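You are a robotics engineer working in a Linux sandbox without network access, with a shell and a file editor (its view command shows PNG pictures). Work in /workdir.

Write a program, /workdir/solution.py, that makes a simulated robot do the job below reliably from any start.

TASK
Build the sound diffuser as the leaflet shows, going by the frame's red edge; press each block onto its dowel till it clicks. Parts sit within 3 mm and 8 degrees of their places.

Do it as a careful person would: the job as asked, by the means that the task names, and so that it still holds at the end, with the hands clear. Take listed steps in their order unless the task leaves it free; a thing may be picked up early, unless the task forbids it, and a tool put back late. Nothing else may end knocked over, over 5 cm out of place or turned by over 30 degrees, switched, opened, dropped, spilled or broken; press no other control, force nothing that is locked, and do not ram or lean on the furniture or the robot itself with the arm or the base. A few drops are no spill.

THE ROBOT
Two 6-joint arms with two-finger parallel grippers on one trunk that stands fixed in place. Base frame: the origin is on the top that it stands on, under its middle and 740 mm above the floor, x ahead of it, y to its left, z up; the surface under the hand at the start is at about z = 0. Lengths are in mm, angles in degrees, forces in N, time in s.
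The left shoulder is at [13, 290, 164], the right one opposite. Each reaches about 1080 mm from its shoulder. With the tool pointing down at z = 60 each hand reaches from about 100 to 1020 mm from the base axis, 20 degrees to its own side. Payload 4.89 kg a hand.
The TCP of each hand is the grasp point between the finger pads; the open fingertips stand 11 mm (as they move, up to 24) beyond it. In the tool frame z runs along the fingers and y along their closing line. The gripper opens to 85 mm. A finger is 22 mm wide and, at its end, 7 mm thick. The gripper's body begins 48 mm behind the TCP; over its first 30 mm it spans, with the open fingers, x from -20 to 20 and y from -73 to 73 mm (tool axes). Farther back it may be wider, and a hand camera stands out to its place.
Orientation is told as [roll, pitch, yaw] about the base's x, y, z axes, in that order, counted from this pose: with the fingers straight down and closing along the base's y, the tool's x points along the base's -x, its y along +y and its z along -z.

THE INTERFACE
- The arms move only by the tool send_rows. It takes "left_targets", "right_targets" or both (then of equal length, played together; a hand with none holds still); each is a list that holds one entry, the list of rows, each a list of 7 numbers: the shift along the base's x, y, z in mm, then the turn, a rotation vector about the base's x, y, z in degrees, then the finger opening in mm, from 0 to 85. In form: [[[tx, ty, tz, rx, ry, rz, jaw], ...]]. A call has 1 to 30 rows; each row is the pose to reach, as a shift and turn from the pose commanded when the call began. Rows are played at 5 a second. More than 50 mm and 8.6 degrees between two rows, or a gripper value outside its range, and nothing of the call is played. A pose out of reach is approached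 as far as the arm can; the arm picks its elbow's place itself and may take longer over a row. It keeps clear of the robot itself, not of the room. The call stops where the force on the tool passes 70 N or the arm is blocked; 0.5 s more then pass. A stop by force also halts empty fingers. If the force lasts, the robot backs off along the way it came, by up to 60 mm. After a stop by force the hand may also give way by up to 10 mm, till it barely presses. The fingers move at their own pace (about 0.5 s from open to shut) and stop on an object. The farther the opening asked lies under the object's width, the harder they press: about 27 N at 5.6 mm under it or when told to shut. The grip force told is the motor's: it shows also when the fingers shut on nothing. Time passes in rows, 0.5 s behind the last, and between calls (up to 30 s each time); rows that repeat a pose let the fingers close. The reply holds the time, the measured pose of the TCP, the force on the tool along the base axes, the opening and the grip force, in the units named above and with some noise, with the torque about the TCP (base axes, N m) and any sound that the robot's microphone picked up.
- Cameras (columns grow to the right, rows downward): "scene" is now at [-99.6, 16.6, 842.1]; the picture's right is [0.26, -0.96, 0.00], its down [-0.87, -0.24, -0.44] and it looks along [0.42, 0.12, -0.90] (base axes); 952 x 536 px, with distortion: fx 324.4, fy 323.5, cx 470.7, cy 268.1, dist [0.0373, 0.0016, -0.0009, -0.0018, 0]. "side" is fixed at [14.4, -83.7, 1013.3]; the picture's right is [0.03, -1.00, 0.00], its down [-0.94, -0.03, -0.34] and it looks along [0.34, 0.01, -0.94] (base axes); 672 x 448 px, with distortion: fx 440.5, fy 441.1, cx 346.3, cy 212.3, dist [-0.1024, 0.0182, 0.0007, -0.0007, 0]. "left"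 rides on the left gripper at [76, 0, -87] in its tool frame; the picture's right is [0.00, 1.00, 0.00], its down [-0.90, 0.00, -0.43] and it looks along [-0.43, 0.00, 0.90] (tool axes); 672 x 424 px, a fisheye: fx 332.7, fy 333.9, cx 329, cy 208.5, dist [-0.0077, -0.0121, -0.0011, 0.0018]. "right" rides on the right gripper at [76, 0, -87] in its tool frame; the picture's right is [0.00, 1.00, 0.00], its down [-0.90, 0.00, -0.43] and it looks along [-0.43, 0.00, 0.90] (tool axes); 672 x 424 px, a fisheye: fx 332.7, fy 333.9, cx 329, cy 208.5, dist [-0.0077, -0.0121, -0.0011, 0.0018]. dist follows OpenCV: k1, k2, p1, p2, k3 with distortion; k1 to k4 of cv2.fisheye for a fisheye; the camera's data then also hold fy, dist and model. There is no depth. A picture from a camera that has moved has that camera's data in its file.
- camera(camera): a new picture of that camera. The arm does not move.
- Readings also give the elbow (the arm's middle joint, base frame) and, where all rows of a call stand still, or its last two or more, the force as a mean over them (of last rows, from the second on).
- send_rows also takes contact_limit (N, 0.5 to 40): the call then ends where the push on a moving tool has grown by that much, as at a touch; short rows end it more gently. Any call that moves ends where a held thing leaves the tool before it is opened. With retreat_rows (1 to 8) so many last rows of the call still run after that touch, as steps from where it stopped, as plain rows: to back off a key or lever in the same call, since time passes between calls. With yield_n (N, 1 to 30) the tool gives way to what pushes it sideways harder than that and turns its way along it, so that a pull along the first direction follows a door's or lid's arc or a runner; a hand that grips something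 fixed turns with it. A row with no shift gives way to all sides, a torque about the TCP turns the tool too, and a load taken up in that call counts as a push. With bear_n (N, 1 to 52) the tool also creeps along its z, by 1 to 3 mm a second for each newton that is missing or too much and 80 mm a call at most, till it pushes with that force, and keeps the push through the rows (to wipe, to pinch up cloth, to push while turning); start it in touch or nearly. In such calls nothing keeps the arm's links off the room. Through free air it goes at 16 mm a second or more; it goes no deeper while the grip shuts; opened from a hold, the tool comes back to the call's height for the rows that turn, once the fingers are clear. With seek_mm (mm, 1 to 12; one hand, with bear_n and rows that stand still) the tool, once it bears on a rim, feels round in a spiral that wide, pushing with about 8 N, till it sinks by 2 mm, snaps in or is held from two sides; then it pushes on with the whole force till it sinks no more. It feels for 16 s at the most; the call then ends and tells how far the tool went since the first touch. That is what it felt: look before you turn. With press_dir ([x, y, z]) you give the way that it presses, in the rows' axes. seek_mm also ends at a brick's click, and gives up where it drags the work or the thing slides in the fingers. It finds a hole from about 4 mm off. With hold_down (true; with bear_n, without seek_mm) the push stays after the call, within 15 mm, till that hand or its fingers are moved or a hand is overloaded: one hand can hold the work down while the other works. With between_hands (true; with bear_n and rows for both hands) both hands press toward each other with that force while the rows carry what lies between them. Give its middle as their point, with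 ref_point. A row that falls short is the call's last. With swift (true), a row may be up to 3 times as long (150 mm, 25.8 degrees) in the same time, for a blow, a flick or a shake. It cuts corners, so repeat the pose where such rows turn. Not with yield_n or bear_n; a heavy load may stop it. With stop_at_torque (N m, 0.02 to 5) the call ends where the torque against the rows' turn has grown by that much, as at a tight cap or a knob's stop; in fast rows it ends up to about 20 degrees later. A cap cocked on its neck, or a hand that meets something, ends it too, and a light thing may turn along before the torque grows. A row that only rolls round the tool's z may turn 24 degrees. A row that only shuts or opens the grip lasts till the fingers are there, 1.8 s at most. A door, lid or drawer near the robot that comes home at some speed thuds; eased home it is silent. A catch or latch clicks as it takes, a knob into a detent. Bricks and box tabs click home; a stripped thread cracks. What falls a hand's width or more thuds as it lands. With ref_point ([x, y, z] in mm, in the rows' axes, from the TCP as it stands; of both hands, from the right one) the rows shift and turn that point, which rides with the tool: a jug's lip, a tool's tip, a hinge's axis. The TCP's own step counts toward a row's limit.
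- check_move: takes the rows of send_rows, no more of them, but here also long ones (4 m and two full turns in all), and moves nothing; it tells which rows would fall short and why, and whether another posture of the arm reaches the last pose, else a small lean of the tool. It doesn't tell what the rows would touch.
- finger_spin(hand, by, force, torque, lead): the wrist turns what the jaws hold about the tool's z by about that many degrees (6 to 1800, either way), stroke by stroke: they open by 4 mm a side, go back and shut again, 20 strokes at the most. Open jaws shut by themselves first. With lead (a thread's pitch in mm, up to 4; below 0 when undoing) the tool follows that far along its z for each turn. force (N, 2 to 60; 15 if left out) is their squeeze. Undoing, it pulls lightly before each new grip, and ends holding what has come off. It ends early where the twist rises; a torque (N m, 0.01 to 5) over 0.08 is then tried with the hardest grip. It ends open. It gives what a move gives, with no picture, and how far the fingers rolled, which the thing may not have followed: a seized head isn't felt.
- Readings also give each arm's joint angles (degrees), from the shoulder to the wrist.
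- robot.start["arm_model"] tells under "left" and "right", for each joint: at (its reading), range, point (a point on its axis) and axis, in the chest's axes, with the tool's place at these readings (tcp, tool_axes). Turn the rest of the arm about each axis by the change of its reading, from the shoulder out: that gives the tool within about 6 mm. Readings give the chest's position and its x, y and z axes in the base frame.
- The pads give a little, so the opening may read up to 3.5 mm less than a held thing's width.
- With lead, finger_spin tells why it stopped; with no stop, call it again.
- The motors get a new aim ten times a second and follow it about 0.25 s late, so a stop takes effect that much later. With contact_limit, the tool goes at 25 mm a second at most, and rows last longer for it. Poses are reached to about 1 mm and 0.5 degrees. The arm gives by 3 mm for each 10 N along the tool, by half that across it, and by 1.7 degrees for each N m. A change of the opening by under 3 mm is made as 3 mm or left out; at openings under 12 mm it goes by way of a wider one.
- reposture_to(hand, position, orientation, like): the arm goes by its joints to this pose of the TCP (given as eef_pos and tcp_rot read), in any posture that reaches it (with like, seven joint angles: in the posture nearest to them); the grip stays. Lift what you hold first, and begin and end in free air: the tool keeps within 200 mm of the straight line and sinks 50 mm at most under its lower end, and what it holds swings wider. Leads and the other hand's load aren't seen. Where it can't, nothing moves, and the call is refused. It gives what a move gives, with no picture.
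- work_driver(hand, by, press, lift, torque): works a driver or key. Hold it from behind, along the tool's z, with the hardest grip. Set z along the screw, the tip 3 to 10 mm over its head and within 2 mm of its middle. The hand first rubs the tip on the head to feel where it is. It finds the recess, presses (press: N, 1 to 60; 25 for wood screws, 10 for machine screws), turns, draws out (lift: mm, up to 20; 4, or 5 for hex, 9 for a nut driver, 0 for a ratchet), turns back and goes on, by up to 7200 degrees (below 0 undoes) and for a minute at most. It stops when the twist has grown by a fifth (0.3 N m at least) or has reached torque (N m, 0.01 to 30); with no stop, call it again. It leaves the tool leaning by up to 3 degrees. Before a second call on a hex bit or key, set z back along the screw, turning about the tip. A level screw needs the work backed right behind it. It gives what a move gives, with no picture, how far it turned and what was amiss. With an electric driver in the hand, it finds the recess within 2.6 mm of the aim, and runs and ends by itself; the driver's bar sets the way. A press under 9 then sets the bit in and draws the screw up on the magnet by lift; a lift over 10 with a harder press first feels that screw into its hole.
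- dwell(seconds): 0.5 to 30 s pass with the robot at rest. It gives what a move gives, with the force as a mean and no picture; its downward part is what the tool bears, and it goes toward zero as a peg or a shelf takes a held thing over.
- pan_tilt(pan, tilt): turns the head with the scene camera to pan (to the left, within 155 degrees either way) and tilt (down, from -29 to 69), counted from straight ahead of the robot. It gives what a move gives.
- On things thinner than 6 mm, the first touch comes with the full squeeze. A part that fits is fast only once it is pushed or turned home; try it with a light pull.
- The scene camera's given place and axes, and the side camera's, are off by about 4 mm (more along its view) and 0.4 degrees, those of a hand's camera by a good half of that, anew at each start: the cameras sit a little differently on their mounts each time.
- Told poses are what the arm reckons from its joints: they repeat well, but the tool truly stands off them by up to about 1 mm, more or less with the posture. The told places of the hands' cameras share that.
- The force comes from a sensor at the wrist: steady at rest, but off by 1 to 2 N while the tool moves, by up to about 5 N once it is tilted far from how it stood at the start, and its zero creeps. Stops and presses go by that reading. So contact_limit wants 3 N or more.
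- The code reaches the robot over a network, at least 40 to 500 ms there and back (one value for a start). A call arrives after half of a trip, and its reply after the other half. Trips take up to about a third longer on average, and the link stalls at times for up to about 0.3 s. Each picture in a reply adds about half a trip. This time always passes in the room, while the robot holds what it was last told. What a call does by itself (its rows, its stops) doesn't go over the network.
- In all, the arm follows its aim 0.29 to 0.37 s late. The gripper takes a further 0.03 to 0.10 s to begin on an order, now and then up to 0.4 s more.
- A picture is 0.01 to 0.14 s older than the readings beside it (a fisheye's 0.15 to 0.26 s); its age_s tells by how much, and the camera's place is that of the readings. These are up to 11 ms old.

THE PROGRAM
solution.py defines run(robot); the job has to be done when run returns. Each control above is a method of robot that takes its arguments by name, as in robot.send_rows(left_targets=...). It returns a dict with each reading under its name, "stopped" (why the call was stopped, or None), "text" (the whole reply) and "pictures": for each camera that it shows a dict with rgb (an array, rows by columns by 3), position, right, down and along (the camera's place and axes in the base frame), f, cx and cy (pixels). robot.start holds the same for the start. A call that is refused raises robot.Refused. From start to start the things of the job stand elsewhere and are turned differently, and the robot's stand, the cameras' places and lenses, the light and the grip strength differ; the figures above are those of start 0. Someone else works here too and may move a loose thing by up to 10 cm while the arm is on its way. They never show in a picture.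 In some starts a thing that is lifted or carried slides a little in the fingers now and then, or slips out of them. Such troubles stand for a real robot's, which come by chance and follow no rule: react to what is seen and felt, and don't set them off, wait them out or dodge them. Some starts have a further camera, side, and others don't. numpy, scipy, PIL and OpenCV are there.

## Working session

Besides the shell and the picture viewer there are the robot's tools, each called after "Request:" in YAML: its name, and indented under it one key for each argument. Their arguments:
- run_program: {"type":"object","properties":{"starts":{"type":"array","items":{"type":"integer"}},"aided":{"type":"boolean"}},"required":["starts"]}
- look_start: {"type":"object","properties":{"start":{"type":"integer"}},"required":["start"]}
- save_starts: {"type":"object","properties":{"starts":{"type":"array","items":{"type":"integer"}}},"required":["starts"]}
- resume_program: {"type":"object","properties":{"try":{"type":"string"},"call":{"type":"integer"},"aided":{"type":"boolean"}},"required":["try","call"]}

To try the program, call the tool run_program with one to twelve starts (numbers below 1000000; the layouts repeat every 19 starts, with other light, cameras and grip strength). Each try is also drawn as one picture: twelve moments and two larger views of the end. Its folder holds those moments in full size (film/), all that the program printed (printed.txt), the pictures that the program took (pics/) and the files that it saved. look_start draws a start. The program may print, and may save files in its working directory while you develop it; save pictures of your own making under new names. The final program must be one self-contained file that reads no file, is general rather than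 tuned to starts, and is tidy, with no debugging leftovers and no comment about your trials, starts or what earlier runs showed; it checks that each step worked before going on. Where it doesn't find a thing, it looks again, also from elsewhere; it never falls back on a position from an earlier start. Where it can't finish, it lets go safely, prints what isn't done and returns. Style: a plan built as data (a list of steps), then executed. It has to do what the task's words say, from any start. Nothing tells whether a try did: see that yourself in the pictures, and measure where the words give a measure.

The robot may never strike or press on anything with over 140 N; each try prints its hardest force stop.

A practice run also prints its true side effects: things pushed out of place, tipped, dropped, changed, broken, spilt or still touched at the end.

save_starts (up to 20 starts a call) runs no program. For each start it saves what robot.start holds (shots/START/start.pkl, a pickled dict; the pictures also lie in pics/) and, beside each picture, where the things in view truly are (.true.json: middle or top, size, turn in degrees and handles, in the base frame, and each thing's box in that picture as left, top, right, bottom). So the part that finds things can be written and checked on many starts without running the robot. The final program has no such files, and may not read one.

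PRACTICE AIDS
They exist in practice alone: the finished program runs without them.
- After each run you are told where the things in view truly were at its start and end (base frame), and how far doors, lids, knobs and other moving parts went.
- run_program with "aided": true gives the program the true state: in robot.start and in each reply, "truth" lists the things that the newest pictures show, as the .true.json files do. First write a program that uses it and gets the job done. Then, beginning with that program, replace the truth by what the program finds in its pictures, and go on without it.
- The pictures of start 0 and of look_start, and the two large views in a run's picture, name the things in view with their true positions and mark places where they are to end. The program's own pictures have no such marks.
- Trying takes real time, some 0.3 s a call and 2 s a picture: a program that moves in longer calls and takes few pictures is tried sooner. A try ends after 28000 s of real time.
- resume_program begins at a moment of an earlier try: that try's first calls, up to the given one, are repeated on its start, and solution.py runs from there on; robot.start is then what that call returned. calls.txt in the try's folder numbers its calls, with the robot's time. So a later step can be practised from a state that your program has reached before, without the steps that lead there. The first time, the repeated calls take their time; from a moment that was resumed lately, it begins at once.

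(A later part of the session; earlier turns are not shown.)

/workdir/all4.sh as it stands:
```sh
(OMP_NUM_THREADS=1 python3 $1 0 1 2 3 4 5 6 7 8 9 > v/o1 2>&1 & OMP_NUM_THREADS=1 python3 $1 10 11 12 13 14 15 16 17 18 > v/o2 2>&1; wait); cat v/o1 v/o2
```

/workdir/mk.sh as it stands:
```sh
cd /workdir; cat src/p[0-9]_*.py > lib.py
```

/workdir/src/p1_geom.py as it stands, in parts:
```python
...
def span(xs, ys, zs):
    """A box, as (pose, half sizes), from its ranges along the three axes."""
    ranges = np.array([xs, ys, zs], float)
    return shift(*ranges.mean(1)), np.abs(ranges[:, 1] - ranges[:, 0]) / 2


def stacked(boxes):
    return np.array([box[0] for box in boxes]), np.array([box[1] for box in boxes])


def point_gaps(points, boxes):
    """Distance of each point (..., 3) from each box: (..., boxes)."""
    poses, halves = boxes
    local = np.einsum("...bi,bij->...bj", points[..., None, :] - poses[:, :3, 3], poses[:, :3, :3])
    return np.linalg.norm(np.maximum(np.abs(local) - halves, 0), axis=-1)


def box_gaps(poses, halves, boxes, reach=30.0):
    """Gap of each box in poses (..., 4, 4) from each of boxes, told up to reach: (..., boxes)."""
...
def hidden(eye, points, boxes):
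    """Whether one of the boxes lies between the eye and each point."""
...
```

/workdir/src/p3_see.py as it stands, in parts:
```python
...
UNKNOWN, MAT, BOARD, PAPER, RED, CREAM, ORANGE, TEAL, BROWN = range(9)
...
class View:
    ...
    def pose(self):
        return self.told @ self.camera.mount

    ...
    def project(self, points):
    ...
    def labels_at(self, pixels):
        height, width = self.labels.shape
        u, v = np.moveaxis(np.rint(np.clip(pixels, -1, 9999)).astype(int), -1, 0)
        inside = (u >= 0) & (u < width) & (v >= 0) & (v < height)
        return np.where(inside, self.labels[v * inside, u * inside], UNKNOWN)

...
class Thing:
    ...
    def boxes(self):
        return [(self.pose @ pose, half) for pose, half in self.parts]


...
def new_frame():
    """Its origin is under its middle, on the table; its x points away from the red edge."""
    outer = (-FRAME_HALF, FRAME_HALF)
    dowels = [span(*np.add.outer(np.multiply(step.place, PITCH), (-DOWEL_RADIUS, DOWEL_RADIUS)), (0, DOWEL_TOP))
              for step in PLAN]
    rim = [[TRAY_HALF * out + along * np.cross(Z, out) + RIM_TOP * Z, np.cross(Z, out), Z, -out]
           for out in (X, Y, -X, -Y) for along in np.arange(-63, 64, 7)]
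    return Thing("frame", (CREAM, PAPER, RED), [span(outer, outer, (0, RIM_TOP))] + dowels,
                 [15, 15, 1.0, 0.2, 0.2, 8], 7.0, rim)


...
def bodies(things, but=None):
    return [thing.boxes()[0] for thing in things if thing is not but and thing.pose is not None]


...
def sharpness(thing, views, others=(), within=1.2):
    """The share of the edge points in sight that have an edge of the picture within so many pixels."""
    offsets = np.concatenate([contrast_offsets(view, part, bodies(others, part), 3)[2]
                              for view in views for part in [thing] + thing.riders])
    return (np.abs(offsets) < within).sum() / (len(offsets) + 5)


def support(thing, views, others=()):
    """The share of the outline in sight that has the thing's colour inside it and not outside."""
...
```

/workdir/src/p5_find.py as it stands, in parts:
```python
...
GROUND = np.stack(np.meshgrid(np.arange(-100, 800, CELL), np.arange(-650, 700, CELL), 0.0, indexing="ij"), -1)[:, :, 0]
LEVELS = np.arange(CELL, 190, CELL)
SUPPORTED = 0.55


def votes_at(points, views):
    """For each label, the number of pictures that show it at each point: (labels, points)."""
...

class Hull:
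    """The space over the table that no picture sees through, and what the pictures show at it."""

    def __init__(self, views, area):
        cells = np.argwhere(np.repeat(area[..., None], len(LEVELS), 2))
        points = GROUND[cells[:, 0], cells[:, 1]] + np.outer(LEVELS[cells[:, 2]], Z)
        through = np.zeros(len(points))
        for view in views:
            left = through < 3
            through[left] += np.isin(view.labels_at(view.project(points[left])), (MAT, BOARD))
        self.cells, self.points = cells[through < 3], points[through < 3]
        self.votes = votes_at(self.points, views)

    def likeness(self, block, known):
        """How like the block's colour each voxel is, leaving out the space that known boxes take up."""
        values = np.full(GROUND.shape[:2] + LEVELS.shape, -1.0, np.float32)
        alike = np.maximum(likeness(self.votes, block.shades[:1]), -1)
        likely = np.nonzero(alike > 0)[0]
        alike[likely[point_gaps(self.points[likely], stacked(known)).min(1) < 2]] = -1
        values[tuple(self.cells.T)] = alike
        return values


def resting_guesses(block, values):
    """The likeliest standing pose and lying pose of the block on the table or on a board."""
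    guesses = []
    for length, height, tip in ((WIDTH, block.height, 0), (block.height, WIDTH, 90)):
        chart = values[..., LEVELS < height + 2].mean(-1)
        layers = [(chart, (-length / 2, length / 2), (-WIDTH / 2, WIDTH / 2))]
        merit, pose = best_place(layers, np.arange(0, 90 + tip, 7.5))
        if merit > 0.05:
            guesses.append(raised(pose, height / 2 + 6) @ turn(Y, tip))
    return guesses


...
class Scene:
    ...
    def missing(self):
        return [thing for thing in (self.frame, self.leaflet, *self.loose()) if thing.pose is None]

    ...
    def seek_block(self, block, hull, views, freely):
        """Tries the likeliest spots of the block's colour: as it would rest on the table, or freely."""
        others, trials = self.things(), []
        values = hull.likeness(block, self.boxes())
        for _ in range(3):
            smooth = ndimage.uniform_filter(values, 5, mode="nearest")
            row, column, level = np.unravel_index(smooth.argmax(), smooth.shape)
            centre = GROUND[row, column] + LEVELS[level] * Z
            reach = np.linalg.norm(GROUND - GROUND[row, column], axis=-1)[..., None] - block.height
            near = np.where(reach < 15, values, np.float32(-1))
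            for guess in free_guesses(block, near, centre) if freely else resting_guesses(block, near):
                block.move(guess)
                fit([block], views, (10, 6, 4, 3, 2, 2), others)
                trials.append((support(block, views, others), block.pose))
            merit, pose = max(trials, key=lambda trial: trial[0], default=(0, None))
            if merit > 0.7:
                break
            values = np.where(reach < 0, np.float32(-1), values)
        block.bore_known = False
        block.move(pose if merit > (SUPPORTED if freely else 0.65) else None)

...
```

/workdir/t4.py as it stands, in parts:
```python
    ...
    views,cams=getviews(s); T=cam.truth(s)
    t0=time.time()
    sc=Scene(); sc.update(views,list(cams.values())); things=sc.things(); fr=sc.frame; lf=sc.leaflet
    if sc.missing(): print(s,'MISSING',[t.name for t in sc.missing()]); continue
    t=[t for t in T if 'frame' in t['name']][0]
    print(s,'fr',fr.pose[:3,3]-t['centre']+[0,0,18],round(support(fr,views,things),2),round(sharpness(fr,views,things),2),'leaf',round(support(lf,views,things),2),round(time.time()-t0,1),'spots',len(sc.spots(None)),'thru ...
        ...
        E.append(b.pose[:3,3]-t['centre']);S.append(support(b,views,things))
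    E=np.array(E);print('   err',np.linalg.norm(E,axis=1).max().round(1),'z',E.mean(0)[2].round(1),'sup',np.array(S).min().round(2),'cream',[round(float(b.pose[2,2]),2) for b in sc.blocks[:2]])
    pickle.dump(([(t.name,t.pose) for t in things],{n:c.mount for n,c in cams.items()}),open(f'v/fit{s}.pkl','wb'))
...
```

View /workdir/v/a.png

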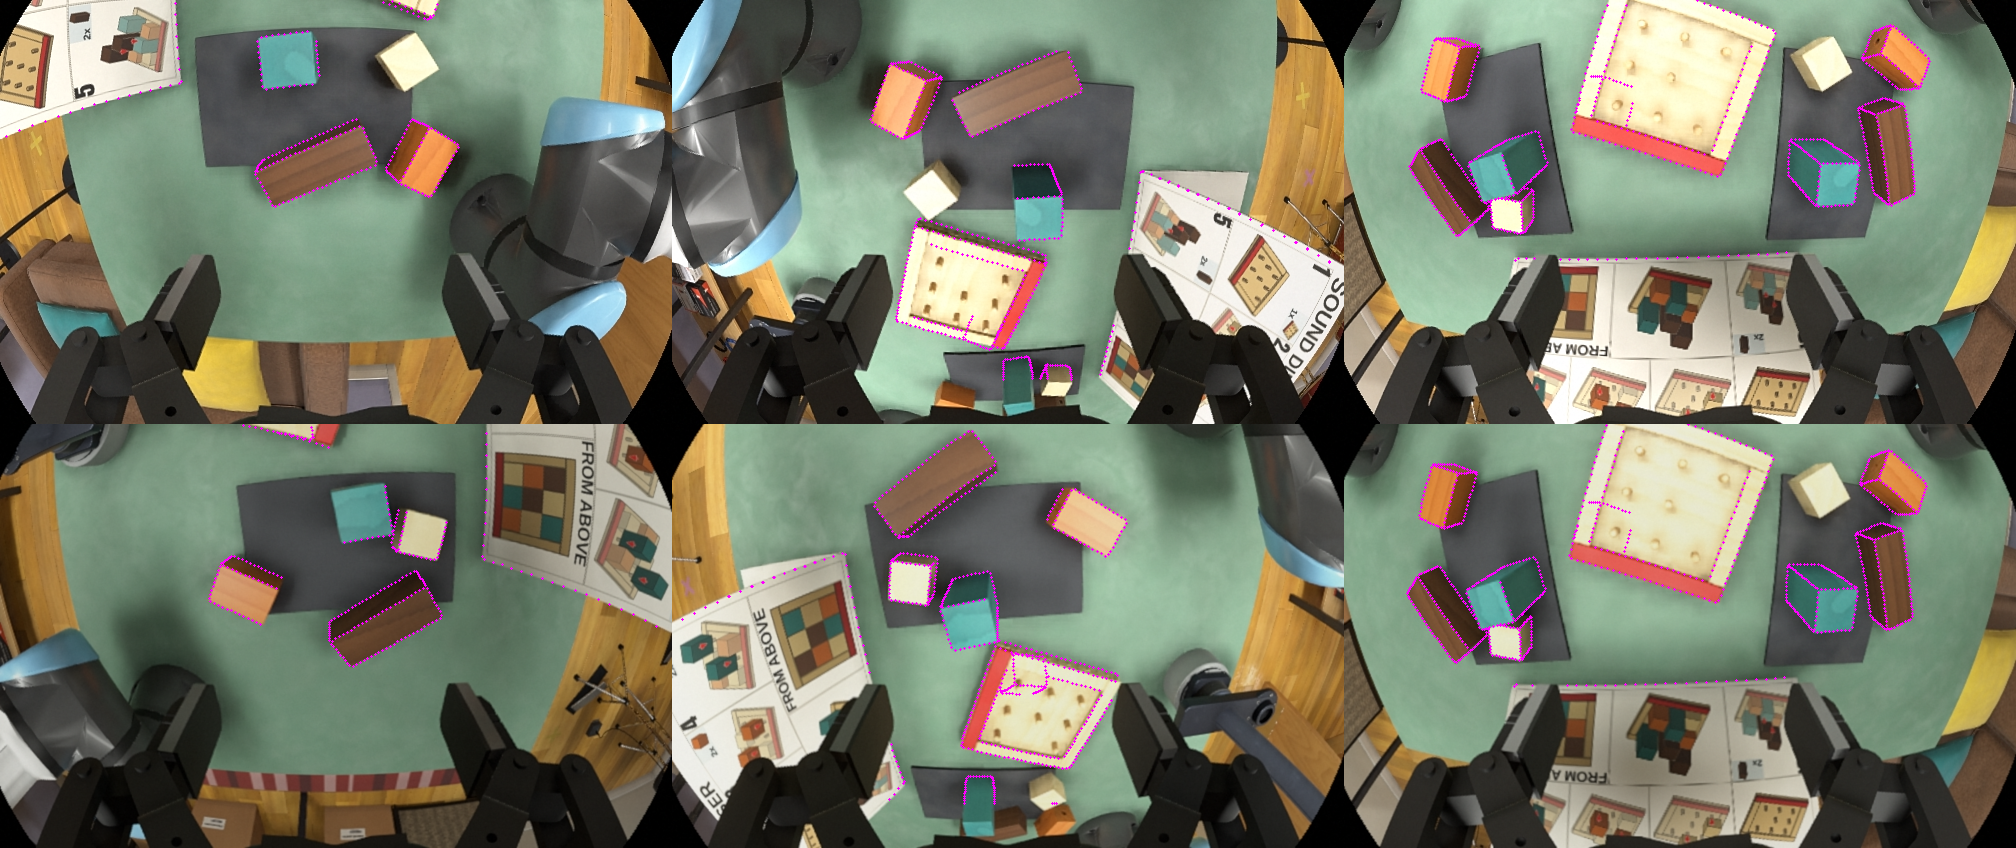

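```bash
cd /workdir && python3 - <<'E'
s=open('src/p5_find.py').read()
a=s.index('class Hull'); b=s.index('def resting_guesses')
s=s[:a]+'''class Hull:
    """The space over the table that no picture sees through, and what the pictures show at it."""

    def __init__(self, views, area):
        cells = np.argwhere(np.repeat(area[..., None], len(LEVELS), 2))
        points = GROUND[cells[:, 0], cells[:, 1]] + np.outer(LEVELS[cells[:, 2]], Z)
        through = np.zeros(len(points))
        for view in views:
            left = through < 3
            through[left] += np.isin(view.labels_at(view.project(points[left])), (MAT, BOARD))
        self.views, self.cells, self.points = views, cells[through < 3], points[through < 3]
        self.votes = votes_at(self.points, views)

    def likeness(self, block, known, discount):
        """How like the block's colour each voxel is. What known things account for counts less by discount."""
        alike = likeness(self.votes, block.shades[:1])
        likely = np.nonzero(alike > 0)[0]
        points = self.points[likely]
        screens = bodies([thing for thing in known if block.shades[0] in thing.shades])
        explained = sum((view.labels_at(view.project(points)) == block.shades[0])
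                        & hidden(view.eye, view.eye + 3 * (points - view.eye), screens) for view in self.views)
        alike[likely] -= discount * explained / (self.votes[:, likely].sum(0) + 1)
        alike[likely[point_gaps(points, stacked([box for thing in known for box in thing.boxes()])).min(1) < 2]] = -1
        values = np.full(GROUND.shape[:2] + LEVELS.shape, -1.0, np.float32)
        values[tuple(self.cells.T)] = np.maximum(alike, -1)
        return values


'''+s[b:]
s=s.replace('''        values = hull.likeness(block, self.boxes())
''','''        values = hull.likeness(block, others, 0.3 if freely else 1.0)
        taken = stacked(self.boxes() + [TABLE])
''')
s=s.replace('''                trials.append((support(block, views, others), block.pose))
''','''                if box_gaps(block.pose[None], block.half, taken).min() > -10:
                    trials.append((min(support(block, views, others), sharpness(block, views, others, 2.0)), block.pose))
                    DBG.append((block.colour,freely,block.pose[:3,3].round(),round(support(block, views, others),2),round(sharpness(block, views, others, 2.0),2)))
''')
s=s.replace("SUPPORTED = 0.55\n","TABLE = span((-900, 900), (-900, 900), (-100, 0))\nSUPPORTED = 0.55\nDBG=[]\n")
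s=s.replace("(SUPPORTED if freely else 0.65)","SUPPORTED")
open('src/p5_find.py','w').write(s)
s=open('src/p3_see.py').read()
s=s.replace("[15, 15, 1.0, 0.2, 0.2, 8]","[15, 15, 0.03, 0.01, 0.01, 8]")
open('src/p3_see.py','w').write(s)
s=open('t4.py').read()
s=s.replace("    t0=time.time()\n","    t0=time.time(); DBG.clear()\n").replace("; continue\n","; print([d for d in DBG if d[0] in [t.colour for t in sc.missing()]]); continue\n")
s=s.replace("'cream',","'shp',round(min(sharpness(b,views,things,2.) for b in sc.blocks),2),'false',max([min(d[3:]) for d in DBG if min(np.linalg.norm(d[2]-t['centre']) for t in T)>20],default=0),'cream',")
open('t4.py','w').write(s)
E
sh mk.sh; sh all4.sh t4.py | paste - -
```

```text
0 MISSING ['cream block', 'cream block']	[('cream', False, array([496., 642.,  38.]), np.float64(0.14), np.float64(0.27)), ('cream', False, array([487., 644.,  39.]), np.float64(0.15), np.float64(0.37)), ('cream', False, array([ 696., -335.,   42.]), np.float64(0.29), np.float64(0.39)), ('cream', False, array([407., 649.,  37.]), np.float64(0.27), np.float64(0.49)), ('cream', False, array([496., 642.,  38.]), np.float64(0.14), np.float64(0.27)), ('cream', False, array([487., 644.,  39.]), np.float64(0.15), np.float64(0.37)), ('cream', False, array([ 696., -335.,   42.]), np.float64(0.29), np.float64(0.39)), ('cream', False, array([407., 649.,  37.]), np.float64(0.27), np.float64(0.49)), ('cream', True, array([476., 615.,  66.]), np.float64(0.12), np.float64(0.27)), ('cream', True, array([475., 616.,  82.]), np.float64(0.07), np.float64(0.3)), ('cream', True, array([468., 613.,  89.]), np.float64(0.12), np.float64(0.26)), ('cream', True, array([470., 616.,  81.]), np.float64(0.1), np.float64(0.26)), ('cream', True, array([471., 615.,  87.]), np.float64(0.1), np.float64(0.27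)), ('cream', True, array([473., 610.,  61.]), np.float64(0.09), np.float64(0.3)), ('cream', True, array([477., 618.,  56.]), np.float64(0.1), np.float64(0.31)), ('cream', True, array([ 655., -331.,   65.]), np.float64(0.32), np.float64(0.45)), ('cream', True, array([ 662., -327.,   63.]), np.float64(0.32), np.float64(0.53)), ('cream', True, array([ 659., -330.,   65.]), np.float64(0.39), np.float64(0.5)), ('cream', True, array([ 662., -313.,   62.]), np.float64(0.32), np.float64(0.41)), ('cream', True, array([ 661., -307.,   63.]), np.float64(0.26), np.float64(0.33)), ('cream', True, array([ 664., -305.,   62.]), np.float64(0.36), np.float64(0.42)), ('cream', True, array([ 657., -328.,   64.]), np.float64(0.33), np.float64(0.45)), ('cream', True, array([405., 597.,  64.]), np.float64(0.27), np.float64(0.46)), ('cream', True, array([424., 597.,  90.]), np.float64(0.12), np.float64(0.35)), ('cream', True, array([429., 596.,  83.]), np.float64(0.13), np.float64(0.34)), ('cream', True, array([404., 597.,  69.]), np.float64(0.23), np.float64(0.46)), ('cream', True, array([424., 602.,  99.]), np.float64(0.1), np.float64(0.29)), ('cream', True, array([424., 599., 103.]), np.float64(0.11), np.float64(0.27)), ('cream', True, array([424., 593.,  91.]), np.float64(0.11), np.float64(0.31)), ('cream', True, array([470., 615.,  82.]), np.float64(0.08), np.float64(0.3)), ('cream', True, array([473., 621.,  57.]), np.float64(0.12), np.float64(0.28)), ('cream', True, array([473., 616.,  82.]), np.float64(0.05), np.float64(0.28)), ('cream', True, array([475., 613.,  59.]), np.float64(0.12), np.float64(0.3)), ('cream', True, array([475., 616.,  80.]), np.float64(0.1), np.float64(0.27)), ('cream', True, array([487., 605.,  64.]), np.float64(0.11), np.float64(0.24)), ('cream', True, array([475.,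 616.,  58.]), np.float64(0.08), np.float64(0.28)), ('cream', True, array([ 658., -325.,   64.]), np.float64(0.41), np.float64(0.49)), ('cream', True, array([ 660., -329.,   64.]), np.float64(0.3), np.float64(0.5)), ('cream', True, array([ 667., -311.,   59.]), np.float64(0.27), np.float64(0.41)), ('cream', True, array([ 664., -324.,   61.]), np.float64(0.36), np.float64(0.43)), ('cream', True, array([ 665., -305.,   61.]), np.float64(0.24), np.float64(0.37)), ('cream', True, array([ 659., -307.,   65.]), np.float64(0.34), np.float64(0.34)), ('cream', True, array([ 658., -325.,   62.]), np.float64(0.36), np.float64(0.49)), ('cream', True, array([416., 607.,  73.]), np.float64(0.12), np.float64(0.35)), ('cream', True, array([425., 604.,  69.]), np.float64(0.14), np.float64(0.43)), ('cream', True, array([405., 596.,  65.]), np.float64(0.27), np.float64(0.44)), ('cream', True, array([430., 604.,  73.]), np.float64(0.19), np.float64(0.4)), ('cream', True, array([425., 602.,  99.]), np.float64(0.1), np.float64(0.39)), ('cream', True, array([416., 599.,  67.]), np.float64(0.2), np.float64(0.47)), ('cream', True, array([430., 596.,  82.]), np.float64(0.13), np.float64(0.34))]
1 MISSING ['cream block']	[('cream', False, array([495., 638.,  35.]), np.float64(0.15), np.float64(0.29)), ('cream', False, array([489., 640.,  41.]), np.float64(0.17), np.float64(0.21)), ('cream', False, array([408., 655.,  33.]), np.float64(0.18), np.float64(0.39)), ('cream', False, array([356., 189.,  27.]), np.float64(0.96), np.float64(0.99)), ('cream', False, array([356., 189.,  26.]), np.float64(0.73), np.float64(0.85)), ('cream', False, array([495., 638.,  35.]), np.float64(0.15), np.float64(0.29)), ('cream', False, array([489., 640.,  41.]), np.float64(0.17), np.float64(0.21)), ('cream', False, array([408.,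 655.,  33.]), np.float64(0.18), np.float64(0.39)), ('cream', False, array([532., 637.,  39.]), np.float64(0.13), np.float64(0.31)), ('cream', True, array([473., 619.,  79.]), np.float64(0.05), np.float64(0.23)), ('cream', True, array([481., 614.,  89.]), np.float64(0.08), np.float64(0.19)), ('cream', True, array([471., 613.,  88.]), np.float64(0.09), np.float64(0.13)), ('cream', True, array([468., 612.,  88.]), np.float64(0.18), np.float64(0.16)), ('cream', True, array([473., 616.,  91.]), np.float64(0.11), np.float64(0.22)), ('cream', True, array([467., 622.,  69.]), np.float64(0.12), np.float64(0.16)), ('cream', True, array([472., 622.,  70.]), np.float64(0.09), np.float64(0.16)), ('cream', True, array([426., 582.,  99.]), np.float64(0.13), np.float64(0.18)), ('cream', True, array([428., 587.,  99.]), np.float64(0.13), np.float64(0.21)), ('cream', True, array([429., 587.,  96.]), np.float64(0.12), np.float64(0.2)), ('cream', True, array([427., 589.,  99.]), np.float64(0.14), np.float64(0.24)), ('cream', True, array([426., 581.,  99.]), np.float64(0.17), np.float64(0.24)), ('cream', True, array([428., 585., 101.]), np.float64(0.11), np.float64(0.21)), ('cream', True, array([428., 579., 102.]), np.float64(0.14), np.float64(0.26)), ('cream', True, array([534., 618.,  79.]), np.float64(0.24), np.float64(0.34)), ('cream', True, array([532., 619.,  81.]), np.float64(0.25), np.float64(0.36)), ('cream', True, array([535., 623.,  77.]), np.float64(0.25), np.float64(0.33)), ('cream', True, array([535., 621.,  76.]), np.float64(0.2), np.float64(0.33)), ('cream', True, array([534., 620.,  79.]), np.float64(0.27), np.float64(0.36)), ('cream', True, array([535., 621.,  77.]), np.float64(0.26), np.float64(0.35)), ('cream', True, array([535., 622.,  77.]), np.float64(0.23), np.float64(0.35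))]
2 fr [ 0.78  0.2  -0.02] 0.92 0.85 leaf 0.85 6.1 spots 98 thru []	   err 1.4 z -0.3 sup 0.83 shp 0.94 false 0.49 cream [0.97, 0.97]
3 fr [-0.36  0.1  -0.01] 0.93 0.9 leaf 0.83 6.2 spots 92 thru []	   err 2.0 z -0.1 sup 0.79 shp 0.94 false 0.39 cream [1.0, 1.0]
4 fr [ 0.67 -0.55 -0.02] 0.94 0.86 leaf 0.85 6.1 spots 90 thru []	   err 1.5 z -0.1 sup 0.86 shp 0.95 false 0.49 cream [1.0, 1.0]
5 fr [ 0.45 -0.31 -0.02] 0.85 0.79 leaf 0.73 6.1 spots 82 thru []	   err 2.2 z -0.2 sup 0.84 shp 0.93 false 0.34 cream [1.0, 1.0]
6 MISSING ['cream block']	[('cream', False, array([369., 300.,  29.]), np.float64(0.97), np.float64(0.96)), ('cream', False, array([369., 301.,  27.]), np.float64(0.93), np.float64(0.84)), ('cream', True, array([458., 612.,  90.]), np.float64(0.12), np.float64(0.18)), ('cream', True, array([465., 608.,  92.]), np.float64(0.11), np.float64(0.26)), ('cream', True, array([464., 608.,  88.]), np.float64(0.1), np.float64(0.24)), ('cream', True, array([472., 603.,  97.]), np.float64(0.07), np.float64(0.2)), ('cream', True, array([465., 606.,  95.]), np.float64(0.11), np.float64(0.24)), ('cream', True, array([460., 606.,  63.]), np.float64(0.13), np.float64(0.26)), ('cream', True, array([459., 612.,  80.]), np.float64(0.11), np.float64(0.25)), ('cream', True, array([526., 617.,  86.]), np.float64(0.28), np.float64(0.38)), ('cream', True, array([527., 616.,  84.]), np.float64(0.3), np.float64(0.39)), ('cream', True, array([531., 613.,  87.]), np.float64(0.28), np.float64(0.38)), ('cream', True, array([526., 610.,  89.]), np.float64(0.29), np.float64(0.37)), ('cream', True, array([534., 619.,  79.]), np.float64(0.3), np.float64(0.42)), ('cream', True, array([528., 621.,  81.]), np.float64(0.27), np.float64(0.37)), ('cream', True, array([527., 615.,  84.]), np.float64(0.3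), np.float64(0.38)), ('cream', True, array([420., 575., 123.]), np.float64(0.09), np.float64(0.18)), ('cream', True, array([422., 580., 106.]), np.float64(0.12), np.float64(0.23)), ('cream', True, array([422., 582., 103.]), np.float64(0.12), np.float64(0.25)), ('cream', True, array([426., 583.,  86.]), np.float64(0.18), np.float64(0.33)), ('cream', True, array([423., 590.,  97.]), np.float64(0.11), np.float64(0.25)), ('cream', True, array([422., 583., 104.]), np.float64(0.11), np.float64(0.24)), ('cream', True, array([421., 574., 113.]), np.float64(0.1), np.float64(0.28))]
7 MISSING ['cream block', 'orange block']	[('orange', False, array([226., 235.,  30.]), np.float64(0.87), np.float64(0.95)), ('cream', False, array([ 190., -162.,   27.]), np.float64(0.96), np.float64(0.97)), ('cream', False, array([ 190., -161.,   27.]), np.float64(0.84), np.float64(0.88)), ('cream', False, array([570., 629.,  46.]), np.float64(0.24), np.float64(0.35)), ('orange', True, array([ 41.,  89., 164.]), np.float64(0.3), np.float64(0.38)), ('orange', True, array([ 29., 107., 169.]), np.float64(0.24), np.float64(0.4)), ('orange', True, array([ 24.,  97., 154.]), np.float64(0.38), np.float64(0.42)), ('orange', True, array([ 35.,  97., 166.]), np.float64(0.27), np.float64(0.41)), ('orange', True, array([ 36., 109., 171.]), np.float64(0.24), np.float64(0.45)), ('orange', True, array([ 26.,  97., 164.]), np.float64(0.34), np.float64(0.38)), ('orange', True, array([ 36., 114., 172.]), np.float64(0.26), np.float64(0.36)), ('orange', True, array([ -8., 137., 142.]), np.float64(0.21), np.float64(0.34)), ('orange', True, array([-21., 134., 154.]), np.float64(0.15), np.float64(0.24)), ('orange', True, array([-16., 142., 129.]), np.float64(0.24), np.float64(0.4)), ('orange', True, array([-22., 135., 151.]),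 np.float64(0.23), np.float64(0.3)), ('orange', True, array([-26., 141., 154.]), np.float64(0.21), np.float64(0.24)), ('orange', True, array([-23., 142., 149.]), np.float64(0.14), np.float64(0.3)), ('orange', True, array([-21., 139., 142.]), np.float64(0.16), np.float64(0.42)), ('orange', True, array([-68., 210.,  98.]), np.float64(0.12), np.float64(0.26)), ('orange', True, array([-61., 204., 104.]), np.float64(0.11), np.float64(0.26)), ('orange', True, array([-55., 205., 107.]), np.float64(0.12), np.float64(0.24)), ('orange', True, array([-59., 214., 106.]), np.float64(0.14), np.float64(0.27)), ('orange', True, array([-68., 211.,  98.]), np.float64(0.12), np.float64(0.27)), ('orange', True, array([-64., 215., 101.]), np.float64(0.11), np.float64(0.31)), ('orange', True, array([-70., 210.,  99.]), np.float64(0.1), np.float64(0.26)), ('cream', True, array([468., 606.,  94.]), np.float64(0.1), np.float64(0.21)), ('cream', True, array([472., 607.,  96.]), np.float64(0.08), np.float64(0.22)), ('cream', True, array([471., 616.,  96.]), np.float64(0.09), np.float64(0.15)), ('cream', True, array([479., 618.,  97.]), np.float64(0.07), np.float64(0.22)), ('cream', True, array([468., 610.,  96.]), np.float64(0.1), np.float64(0.2)), ('cream', True, array([479., 602., 100.]), np.float64(0.12), np.float64(0.27)), ('cream', True, array([471., 606.,  96.]), np.float64(0.07), np.float64(0.18)), ('cream', True, array([429., 587., 108.]), np.float64(0.09), np.float64(0.17)), ('cream', True, array([430., 581., 105.]), np.float64(0.11), np.float64(0.21)), ('cream', True, array([429., 582., 103.]), np.float64(0.1), np.float64(0.16)), ('cream', True, array([426., 577., 126.]), np.float64(0.07), np.float64(0.18)), ('cream', True, array([424., 592., 106.]), np.float64(0.13), np.float64(0.25)),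 ('cream', True, array([430., 581., 106.]), np.float64(0.1), np.float64(0.2)), ('cream', True, array([428., 587., 107.]), np.float64(0.1), np.float64(0.22)), ('cream', True, array([539., 617.,  82.]), np.float64(0.27), np.float64(0.4)), ('cream', True, array([536., 618.,  82.]), np.float64(0.29), np.float64(0.35)), ('cream', True, array([538., 628.,  78.]), np.float64(0.25), np.float64(0.35)), ('cream', True, array([540., 627.,  77.]), np.float64(0.26), np.float64(0.3)), ('cream', True, array([536., 617.,  83.]), np.float64(0.26), np.float64(0.34)), ('cream', True, array([541., 629.,  75.]), np.float64(0.26), np.float64(0.3)), ('cream', True, array([536., 618.,  80.]), np.float64(0.24), np.float64(0.34))]
8 fr [0.47 0.45 0.01] 0.97 0.88 leaf 0.87 6.3 spots 85 thru []	   err 1.1 z 0.1 sup 0.85 shp 0.93 false 0.6 cream [0.97, 1.0]
9 MISSING ['cream block']	[('cream', False, array([164., 274.,  28.]), np.float64(0.91), np.float64(0.96)), ('cream', False, array([165., 272.,  31.]), np.float64(0.91), np.float64(0.83)), ('cream', False, array([446., 703.,  28.]), np.float64(0.26), np.float64(0.32)), ('cream', False, array([455., 697.,  39.]), np.float64(0.18), np.float64(0.31)), ('cream', False, array([517., 700.,  29.]), np.float64(0.22), np.float64(0.24)), ('cream', False, array([515., 695.,  36.]), np.float64(0.21), np.float64(0.2)), ('cream', True, array([440., 669.,  51.]), np.float64(0.1), np.float64(0.29)), ('cream', True, array([450., 670.,  55.]), np.float64(0.12), np.float64(0.23)), ('cream', True, array([476., 660.,  58.]), np.float64(0.22), np.float64(0.23)), ('cream', True, array([468., 666.,  57.]), np.float64(0.11), np.float64(0.2)), ('cream', True, array([458., 672.,  51.]), np.float64(0.17), np.float64(0.33)), ('cream', True, array([468., 676.,  51.]), np.float64(0.13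), np.float64(0.25)), ('cream', True, array([469., 656.,  60.]), np.float64(0.2), np.float64(0.22)), ('cream', True, array([533., 663.,  59.]), np.float64(0.29), np.float64(0.33)), ('cream', True, array([533., 664.,  58.]), np.float64(0.29), np.float64(0.32)), ('cream', True, array([532., 665.,  57.]), np.float64(0.29), np.float64(0.32)), ('cream', True, array([530., 662.,  59.]), np.float64(0.26), np.float64(0.33)), ('cream', True, array([532., 666.,  60.]), np.float64(0.29), np.float64(0.41)), ('cream', True, array([536., 673.,  54.]), np.float64(0.21), np.float64(0.33)), ('cream', True, array([532., 664.,  58.]), np.float64(0.21), np.float64(0.3)), ('cream', True, array([496., 632.,  98.]), np.float64(0.25), np.float64(0.3)), ('cream', True, array([493., 633., 106.]), np.float64(0.07), np.float64(0.21)), ('cream', True, array([500., 622.,  99.]), np.float64(0.16), np.float64(0.19)), ('cream', True, array([499., 619., 100.]), np.float64(0.25), np.float64(0.26)), ('cream', True, array([494., 633., 104.]), np.float64(0.24), np.float64(0.35)), ('cream', True, array([501., 631.,  91.]), np.float64(0.25), np.float64(0.3)), ('cream', True, array([505., 616.,  92.]), np.float64(0.26), np.float64(0.35))]
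10 fr [ 0.51  0.33 -0.01] 0.86 0.9 leaf 0.83 7.1 spots 95 thru []	   err 1.3 z -0.1 sup 0.83 shp 0.94 false 0.43 cream [0.96, 1.0]
11 MISSING ['cream block']	[('cream', False, array([197., -87.,  25.]), np.float64(0.97), np.float64(0.92)), ('cream', False, array([196., -87.,  25.]), np.float64(0.86), np.float64(0.83)), ('cream', False, array([475., 642.,  40.]), np.float64(0.18), np.float64(0.23)), ('cream', False, array([567., 634.,  47.]), np.float64(0.26), np.float64(0.35)), ('cream', True, array([469., 618.,  58.]), np.float64(0.09), np.float64(0.19)), ('cream', True, array([468., 616.,  61.]), np.float64(0.11), np.float64(0.19)), ('cream', True, array([473., 617.,  59.]), np.float64(0.09), np.float64(0.22)), ('cream', True, array([483., 623.,  55.]), np.float64(0.12), np.float64(0.21)), ('cream', True, array([482., 616.,  61.]), np.float64(0.11), np.float64(0.19)), ('cream', True, array([477., 615.,  60.]), np.float64(0.08), np.float64(0.26)), ('cream', True, array([475., 618.,  58.]), np.float64(0.09), np.float64(0.19)), ('cream', True, array([538., 627.,  76.]), np.float64(0.21), np.float64(0.29)), ('cream', True, array([537., 628.,  75.]), np.float64(0.23), np.float64(0.32)), ('cream', True, array([541., 630.,  72.]), np.float64(0.2), np.float64(0.32)), ('cream', True, array([537., 627.,  75.]), np.float64(0.21), np.float64(0.31)), ('cream', True, array([540., 629.,  74.]), np.float64(0.23), np.float64(0.36)), ('cream', True, array([539., 627.,  75.]), np.float64(0.22), np.float64(0.38)), ('cream', True, array([540., 629.,  73.]), np.float64(0.2), np.float64(0.32)), ('cream', True, array([423., 601., 106.]), np.float64(0.11), np.float64(0.26)), ('cream', True, array([423., 620.,  68.]), np.float64(0.12), np.float64(0.25)), ('cream', True, array([419., 619.,  61.]),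 np.float64(0.13), np.float64(0.34)), ('cream', True, array([411., 617.,  59.]), np.float64(0.16), np.float64(0.3)), ('cream', True, array([419., 620.,  60.]), np.float64(0.13), np.float64(0.35)), ('cream', True, array([409., 615.,  59.]), np.float64(0.17), np.float64(0.29)), ('cream', True, array([412., 619.,  60.]), np.float64(0.14), np.float64(0.26))]
12 fr [-1.02  0.38 -0.02] 0.96 0.84 leaf 0.87 6.1 spots 109 thru []	   err 2.5 z 0.3 sup 0.87 shp 0.91 false 0.39 cream [0.98, 1.0]
13 MISSING ['frame', 'cream block', 'cream block', 'orange block', 'orange block', 'teal block', 'teal block', 'brown block', 'brown block']	[]
14 MISSING ['cream block']	[('cream', False, array([195., 257.,  29.]), np.float64(0.97), np.float64(0.95)), ('cream', False, array([195., 256.,  31.]), np.float64(0.88), np.float64(0.82)), ('cream', False, array([482., 647.,  37.]), np.float64(0.18), np.float64(0.17)), ('cream', False, array([483., 651.,  36.]), np.float64(0.19), np.float64(0.23)), ('cream', False, array([415., 648.,  38.]), np.float64(0.26), np.float64(0.4)), ('cream', True, array([482., 616.,  57.]), np.float64(0.07), np.float64(0.17)), ('cream', True, array([476., 629.,  76.]), np.float64(0.09), np.float64(0.2)), ('cream', True, array([484., 619.,  81.]), np.float64(0.08), np.float64(0.23)), ('cream', True, array([482., 623.,  53.]), np.float64(0.12), np.float64(0.2)), ('cream', True, array([470., 628.,  78.]), np.float64(0.08), np.float64(0.21)), ('cream', True, array([496., 617.,  58.]), np.float64(0.11), np.float64(0.19)), ('cream', True, array([485., 625.,  52.]), np.float64(0.12), np.float64(0.21)), ('cream', True, array([425., 609.,  78.]), np.float64(0.14), np.float64(0.29)), ('cream', True, array([420., 608.,  66.]), np.float64(0.14), np.float64(0.31)), ('cream', True, array([432.,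 599.,  58.]), np.float64(0.17), np.float64(0.33)), ('cream', True, array([428., 608.,  69.]), np.float64(0.13), np.float64(0.29)), ('cream', True, array([422., 609.,  77.]), np.float64(0.12), np.float64(0.32)), ('cream', True, array([423., 613.,  63.]), np.float64(0.17), np.float64(0.36)), ('cream', True, array([424., 597.,  71.]), np.float64(0.18), np.float64(0.32)), ('cream', True, array([467., 574., 134.]), np.float64(0.04), np.float64(0.23)), ('cream', True, array([472., 573., 128.]), np.float64(0.15), np.float64(0.23)), ('cream', True, array([465., 573., 130.]), np.float64(0.12), np.float64(0.26)), ('cream', True, array([463., 573., 123.]), np.float64(0.04), np.float64(0.15)), ('cream', True, array([471., 578., 130.]), np.float64(0.18), np.float64(0.22)), ('cream', True, array([467., 577., 124.]), np.float64(0.11), np.float64(0.27)), ('cream', True, array([472., 573., 135.]), np.float64(0.11), np.float64(0.25))]
15 fr [ 0.64 -0.35 -0.02] 0.95 0.88 leaf 0.88 6.4 spots 81 thru []	   err 1.3 z 0.1 sup 0.81 shp 0.92 false 0.42 cream [1.0, 1.0]
16 MISSING ['orange block']	[('orange', False, array([ 194., -191.,   36.]), np.float64(0.62), np.float64(0.54)), ('orange', False, array([ 194., -197.,   31.]), np.float64(0.87), np.float64(0.9)), ('orange', True, array([-33.,  69., 105.]), np.float64(0.31), np.float64(0.55)), ('orange', True, array([-31.,  68., 107.]), np.float64(0.38), np.float64(0.54)), ('orange', True, array([-43.,  94., 103.]), np.float64(0.41), np.float64(0.43)), ('orange', True, array([-49.,  71., 101.]), np.float64(0.26), np.float64(0.46)), ('orange', True, array([-34.,  65., 106.]), np.float64(0.41), np.float64(0.48)), ('orange', True, array([-40.,  72., 100.]), np.float64(0.42), np.float64(0.6)), ('orange', True, array([-57.,  71.,  88.]), np.float64(0.41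), np.float64(0.56)), ('orange', True, array([ 45.,  92., 170.]), np.float64(0.2), np.float64(0.46)), ('orange', True, array([ 43.,  97., 173.]), np.float64(0.21), np.float64(0.36)), ('orange', True, array([ 35.,  95., 161.]), np.float64(0.21), np.float64(0.42)), ('orange', True, array([ 38.,  99., 173.]), np.float64(0.31), np.float64(0.42)), ('orange', True, array([ 40., 104., 168.]), np.float64(0.12), np.float64(0.33)), ('orange', True, array([ 39.,  98., 173.]), np.float64(0.3), np.float64(0.4)), ('orange', True, array([ 40.,  94., 174.]), np.float64(0.26), np.float64(0.36)), ('orange', True, array([-67., 197., 106.]), np.float64(0.11), np.float64(0.2)), ('orange', True, array([-48., 177., 101.]), np.float64(0.21), np.float64(0.34)), ('orange', True, array([-72., 205.,  86.]), np.float64(0.21), np.float64(0.29)), ('orange', True, array([-68., 203., 103.]), np.float64(0.11), np.float64(0.25)), ('orange', True, array([-62., 195., 106.]), np.float64(0.11), np.float64(0.21)), ('orange', True, array([-65., 205., 106.]), np.float64(0.08), np.float64(0.32)), ('orange', True, array([-59., 217., 111.]), np.float64(0.18), np.float64(0.23))]
17 MISSING ['cream block']	[('cream', False, array([ 325., -312.,   27.]), np.float64(0.95), np.float64(0.96)), ('cream', False, array([ 325., -312.,   26.]), np.float64(0.82), np.float64(0.77)), ('cream', False, array([574., 580.,  41.]), np.float64(0.33), np.float64(0.31)), ('cream', True, array([438., 579., 111.]), np.float64(0.16), np.float64(0.23)), ('cream', True, array([427., 572., 114.]), np.float64(0.17), np.float64(0.15)), ('cream', True, array([425., 581., 111.]), np.float64(0.13), np.float64(0.22)), ('cream', True, array([441., 579., 102.]), np.float64(0.07), np.float64(0.19)), ('cream', True, array([430., 558., 106.]), np.float64(0.05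), np.float64(0.26)), ('cream', True, array([449., 577., 112.]), np.float64(0.12), np.float64(0.26)), ('cream', True, array([452., 578., 103.]), np.float64(0.19), np.float64(0.19)), ('cream', True, array([563., 546.,  53.]), np.float64(0.4), np.float64(0.23)), ('cream', True, array([564., 554.,  68.]), np.float64(0.32), np.float64(0.27)), ('cream', True, array([567., 552.,  56.]), np.float64(0.32), np.float64(0.34)), ('cream', True, array([570., 552.,  51.]), np.float64(0.28), np.float64(0.28)), ('cream', True, array([563., 549.,  62.]), np.float64(0.29), np.float64(0.37)), ('cream', True, array([563., 551.,  61.]), np.float64(0.29), np.float64(0.36)), ('cream', True, array([567., 548.,  54.]), np.float64(0.25), np.float64(0.26)), ('cream', True, array([513., 559., 100.]), np.float64(0.23), np.float64(0.31)), ('cream', True, array([515., 560.,  98.]), np.float64(0.24), np.float64(0.34)), ('cream', True, array([512., 559.,  99.]), np.float64(0.21), np.float64(0.32)), ('cream', True, array([516., 561.,  97.]), np.float64(0.23), np.float64(0.35)), ('cream', True, array([515., 560.,  98.]), np.float64(0.25), np.float64(0.33)), ('cream', True, array([513., 560.,  98.]), np.float64(0.22), np.float64(0.29)), ('cream', True, array([513., 556., 100.]), np.float64(0.26), np.float64(0.31))]
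18 MISSING ['cream block', 'cream block', 'orange block']	[('orange', False, array([ 404., -232.,   31.]), np.float64(0.81), np.float64(0.97)), ('orange', False, array([679., 378.,  37.]), np.float64(0.16), np.float64(0.32)), ('orange', False, array([669., 279.,  27.]), np.float64(0.05), np.float64(0.29)), ('cream', False, array([475., 644.,  38.]), np.float64(0.18), np.float64(0.27)), ('cream', False, array([564., 633.,  45.]), np.float64(0.24), np.float64(0.37)), ('cream', False, array([475., 644.,  38.]), np.float64(0.18), np.float64(0.27)), ('cream', False, array([564., 633.,  45.]), np.float64(0.24), np.float64(0.37)), ('orange', True, array([668., 370.,  82.]), np.float64(0.37), np.float64(0.53)), ('orange', True, array([668., 369.,  86.]), np.float64(0.34), np.float64(0.48)), ('orange', True, array([673., 364.,  72.]), np.float64(0.37), np.float64(0.52)), ('orange', True, array([652., 372.,  77.]), np.float64(0.3), np.float64(0.41)), ('orange', True, array([659., 372.,  75.]), np.float64(0.38), np.float64(0.48)), ('orange', True, array([658., 370.,  86.]), np.float64(0.36), np.float64(0.55)), ('orange', True, array([677., 366.,  68.]), np.float64(0.36), np.float64(0.54)), ('orange', True, array([645., 293., 102.]), np.float64(0.23), np.float64(0.37)), ('orange', True, array([644., 290., 105.]), np.float64(0.18), np.float64(0.4)), ('orange', True, array([649., 289.,  98.]), np.float64(0.29), np.float64(0.45)), ('orange', True, array([643., 289., 104.]), np.float64(0.24), np.float64(0.43)), ('orange', True, array([642., 288., 103.]), np.float64(0.28), np.float64(0.42)), ('orange', True, array([654., 289.,  92.]), np.float64(0.28), np.float64(0.45)), ('orange', True, array([648., 291., 118.]), np.float64(0.18), np.float64(0.41)), ('orange', True, array([ 595., -199.,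  154.]), np.float64(0.22), np.float64(0.48)), ('orange', True, array([ 603., -199.,  150.]), np.float64(0.2), np.float64(0.59)), ('orange', True, array([ 600., -202.,  153.]), np.float64(0.07), np.float64(0.51)), ('orange', True, array([ 566., -198.,  159.]), np.float64(0.27), np.float64(0.54)), ('orange', True, array([ 567., -199.,  161.]), np.float64(0.27), np.float64(0.54)), ('orange', True, array([ 604., -207.,  150.]), np.float64(0.21), np.float64(0.56)), ('orange', True, array([ 579., -195.,  148.]), np.float64(0.28), np.float64(0.49)), ('cream', True, array([471., 613.,  85.]), np.float64(0.03), np.float64(0.19)), ('cream', True, array([479., 614.,  61.]), np.float64(0.08), np.float64(0.22)), ('cream', True, array([472., 610.,  61.]), np.float64(0.07), np.float64(0.17)), ('cream', True, array([470., 613.,  59.]), np.float64(0.1), np.float64(0.22)), ('cream', True, array([475., 612.,  62.]), np.float64(0.08), np.float64(0.2)), ('cream', True, array([471., 608.,  62.]), np.float64(0.07), np.float64(0.21)), ('cream', True, array([486., 623.,  83.]), np.float64(0.11), np.float64(0.21)), ('cream', True, array([-26.,  82.,  88.]), np.float64(0.45), np.float64(0.55)), ('cream', True, array([-26.,  82.,  92.]), np.float64(0.43), np.float64(0.54)), ('cream', True, array([-27.,  82.,  89.]), np.float64(0.45), np.float64(0.51)), ('cream', True, array([-20.,  83.,  93.]), np.float64(0.48), np.float64(0.58)), ('cream', True, array([-22.,  83.,  91.]), np.float64(0.46), np.float64(0.56)), ('cream', True, array([-23.,  82.,  97.]), np.float64(0.38), np.float64(0.55)), ('cream', True, array([-29.,  82.,  89.]), np.float64(0.43), np.float64(0.44)), ('cream', True, array([541., 624.,  75.]), np.float64(0.25), np.float64(0.37)), ('cream', True, array([536., 625.,  76.]), np.float64(0.25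), np.float64(0.36)), ('cream', True, array([542., 626.,  72.]), np.float64(0.22), np.float64(0.35)), ('cream', True, array([536., 624.,  76.]), np.float64(0.22), np.float64(0.37)), ('cream', True, array([536., 625.,  77.]), np.float64(0.29), np.float64(0.34)), ('cream', True, array([535., 623.,  77.]), np.float64(0.22), np.float64(0.4)), ('cream', True, array([536., 625.,  73.]), np.float64(0.2), np.float64(0.39)), ('cream', True, array([469., 615.,  85.]), np.float64(0.06), np.float64(0.24)), ('cream', True, array([474., 614.,  91.]), np.float64(0.17), np.float64(0.24)), ('cream', True, array([475., 606.,  63.]), np.float64(0.06), np.float64(0.21)), ('cream', True, array([470., 610.,  59.]), np.float64(0.11), np.float64(0.24)), ('cream', True, array([475., 616.,  83.]), np.float64(0.06), np.float64(0.2)), ('cream', True, array([475., 608.,  63.]), np.float64(0.08), np.float64(0.21)), ('cream', True, array([469., 614.,  59.]), np.float64(0.07), np.float64(0.24)), ('cream', True, array([-24.,  83.,  89.]), np.float64(0.46), np.float64(0.53)), ('cream', True, array([-27.,  85.,  94.]), np.float64(0.36), np.float64(0.53)), ('cream', True, array([-26.,  82.,  92.]), np.float64(0.48), np.float64(0.55)), ('cream', True, array([-26.,  81.,  89.]), np.float64(0.4), np.float64(0.59)), ('cream', True, array([-27.,  85.,  87.]), np.float64(0.39), np.float64(0.54)), ('cream', True, array([-19.,  83.,  93.]), np.float64(0.47), np.float64(0.6)), ('cream', True, array([-16.,  81.,  96.]), np.float64(0.18), np.float64(0.48)), ('cream', True, array([541., 624.,  75.]), np.float64(0.24), np.float64(0.39)), ('cream', True, array([536., 624.,  77.]), np.float64(0.29), np.float64(0.33)), ('cream', True, array([541., 626.,  72.]), np.float64(0.22), np.float64(0.38)), ('cream', True, array([539.,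 633.,  73.]), np.float64(0.31), np.float64(0.33)), ('cream', True, array([536., 625.,  77.]), np.float64(0.29), np.float64(0.39)), ('cream', True, array([539., 625.,  73.]), np.float64(0.22), np.float64(0.39)), ('cream', True, array([542., 626.,  71.]), np.float64(0.22), np.float64(0.35))]
```

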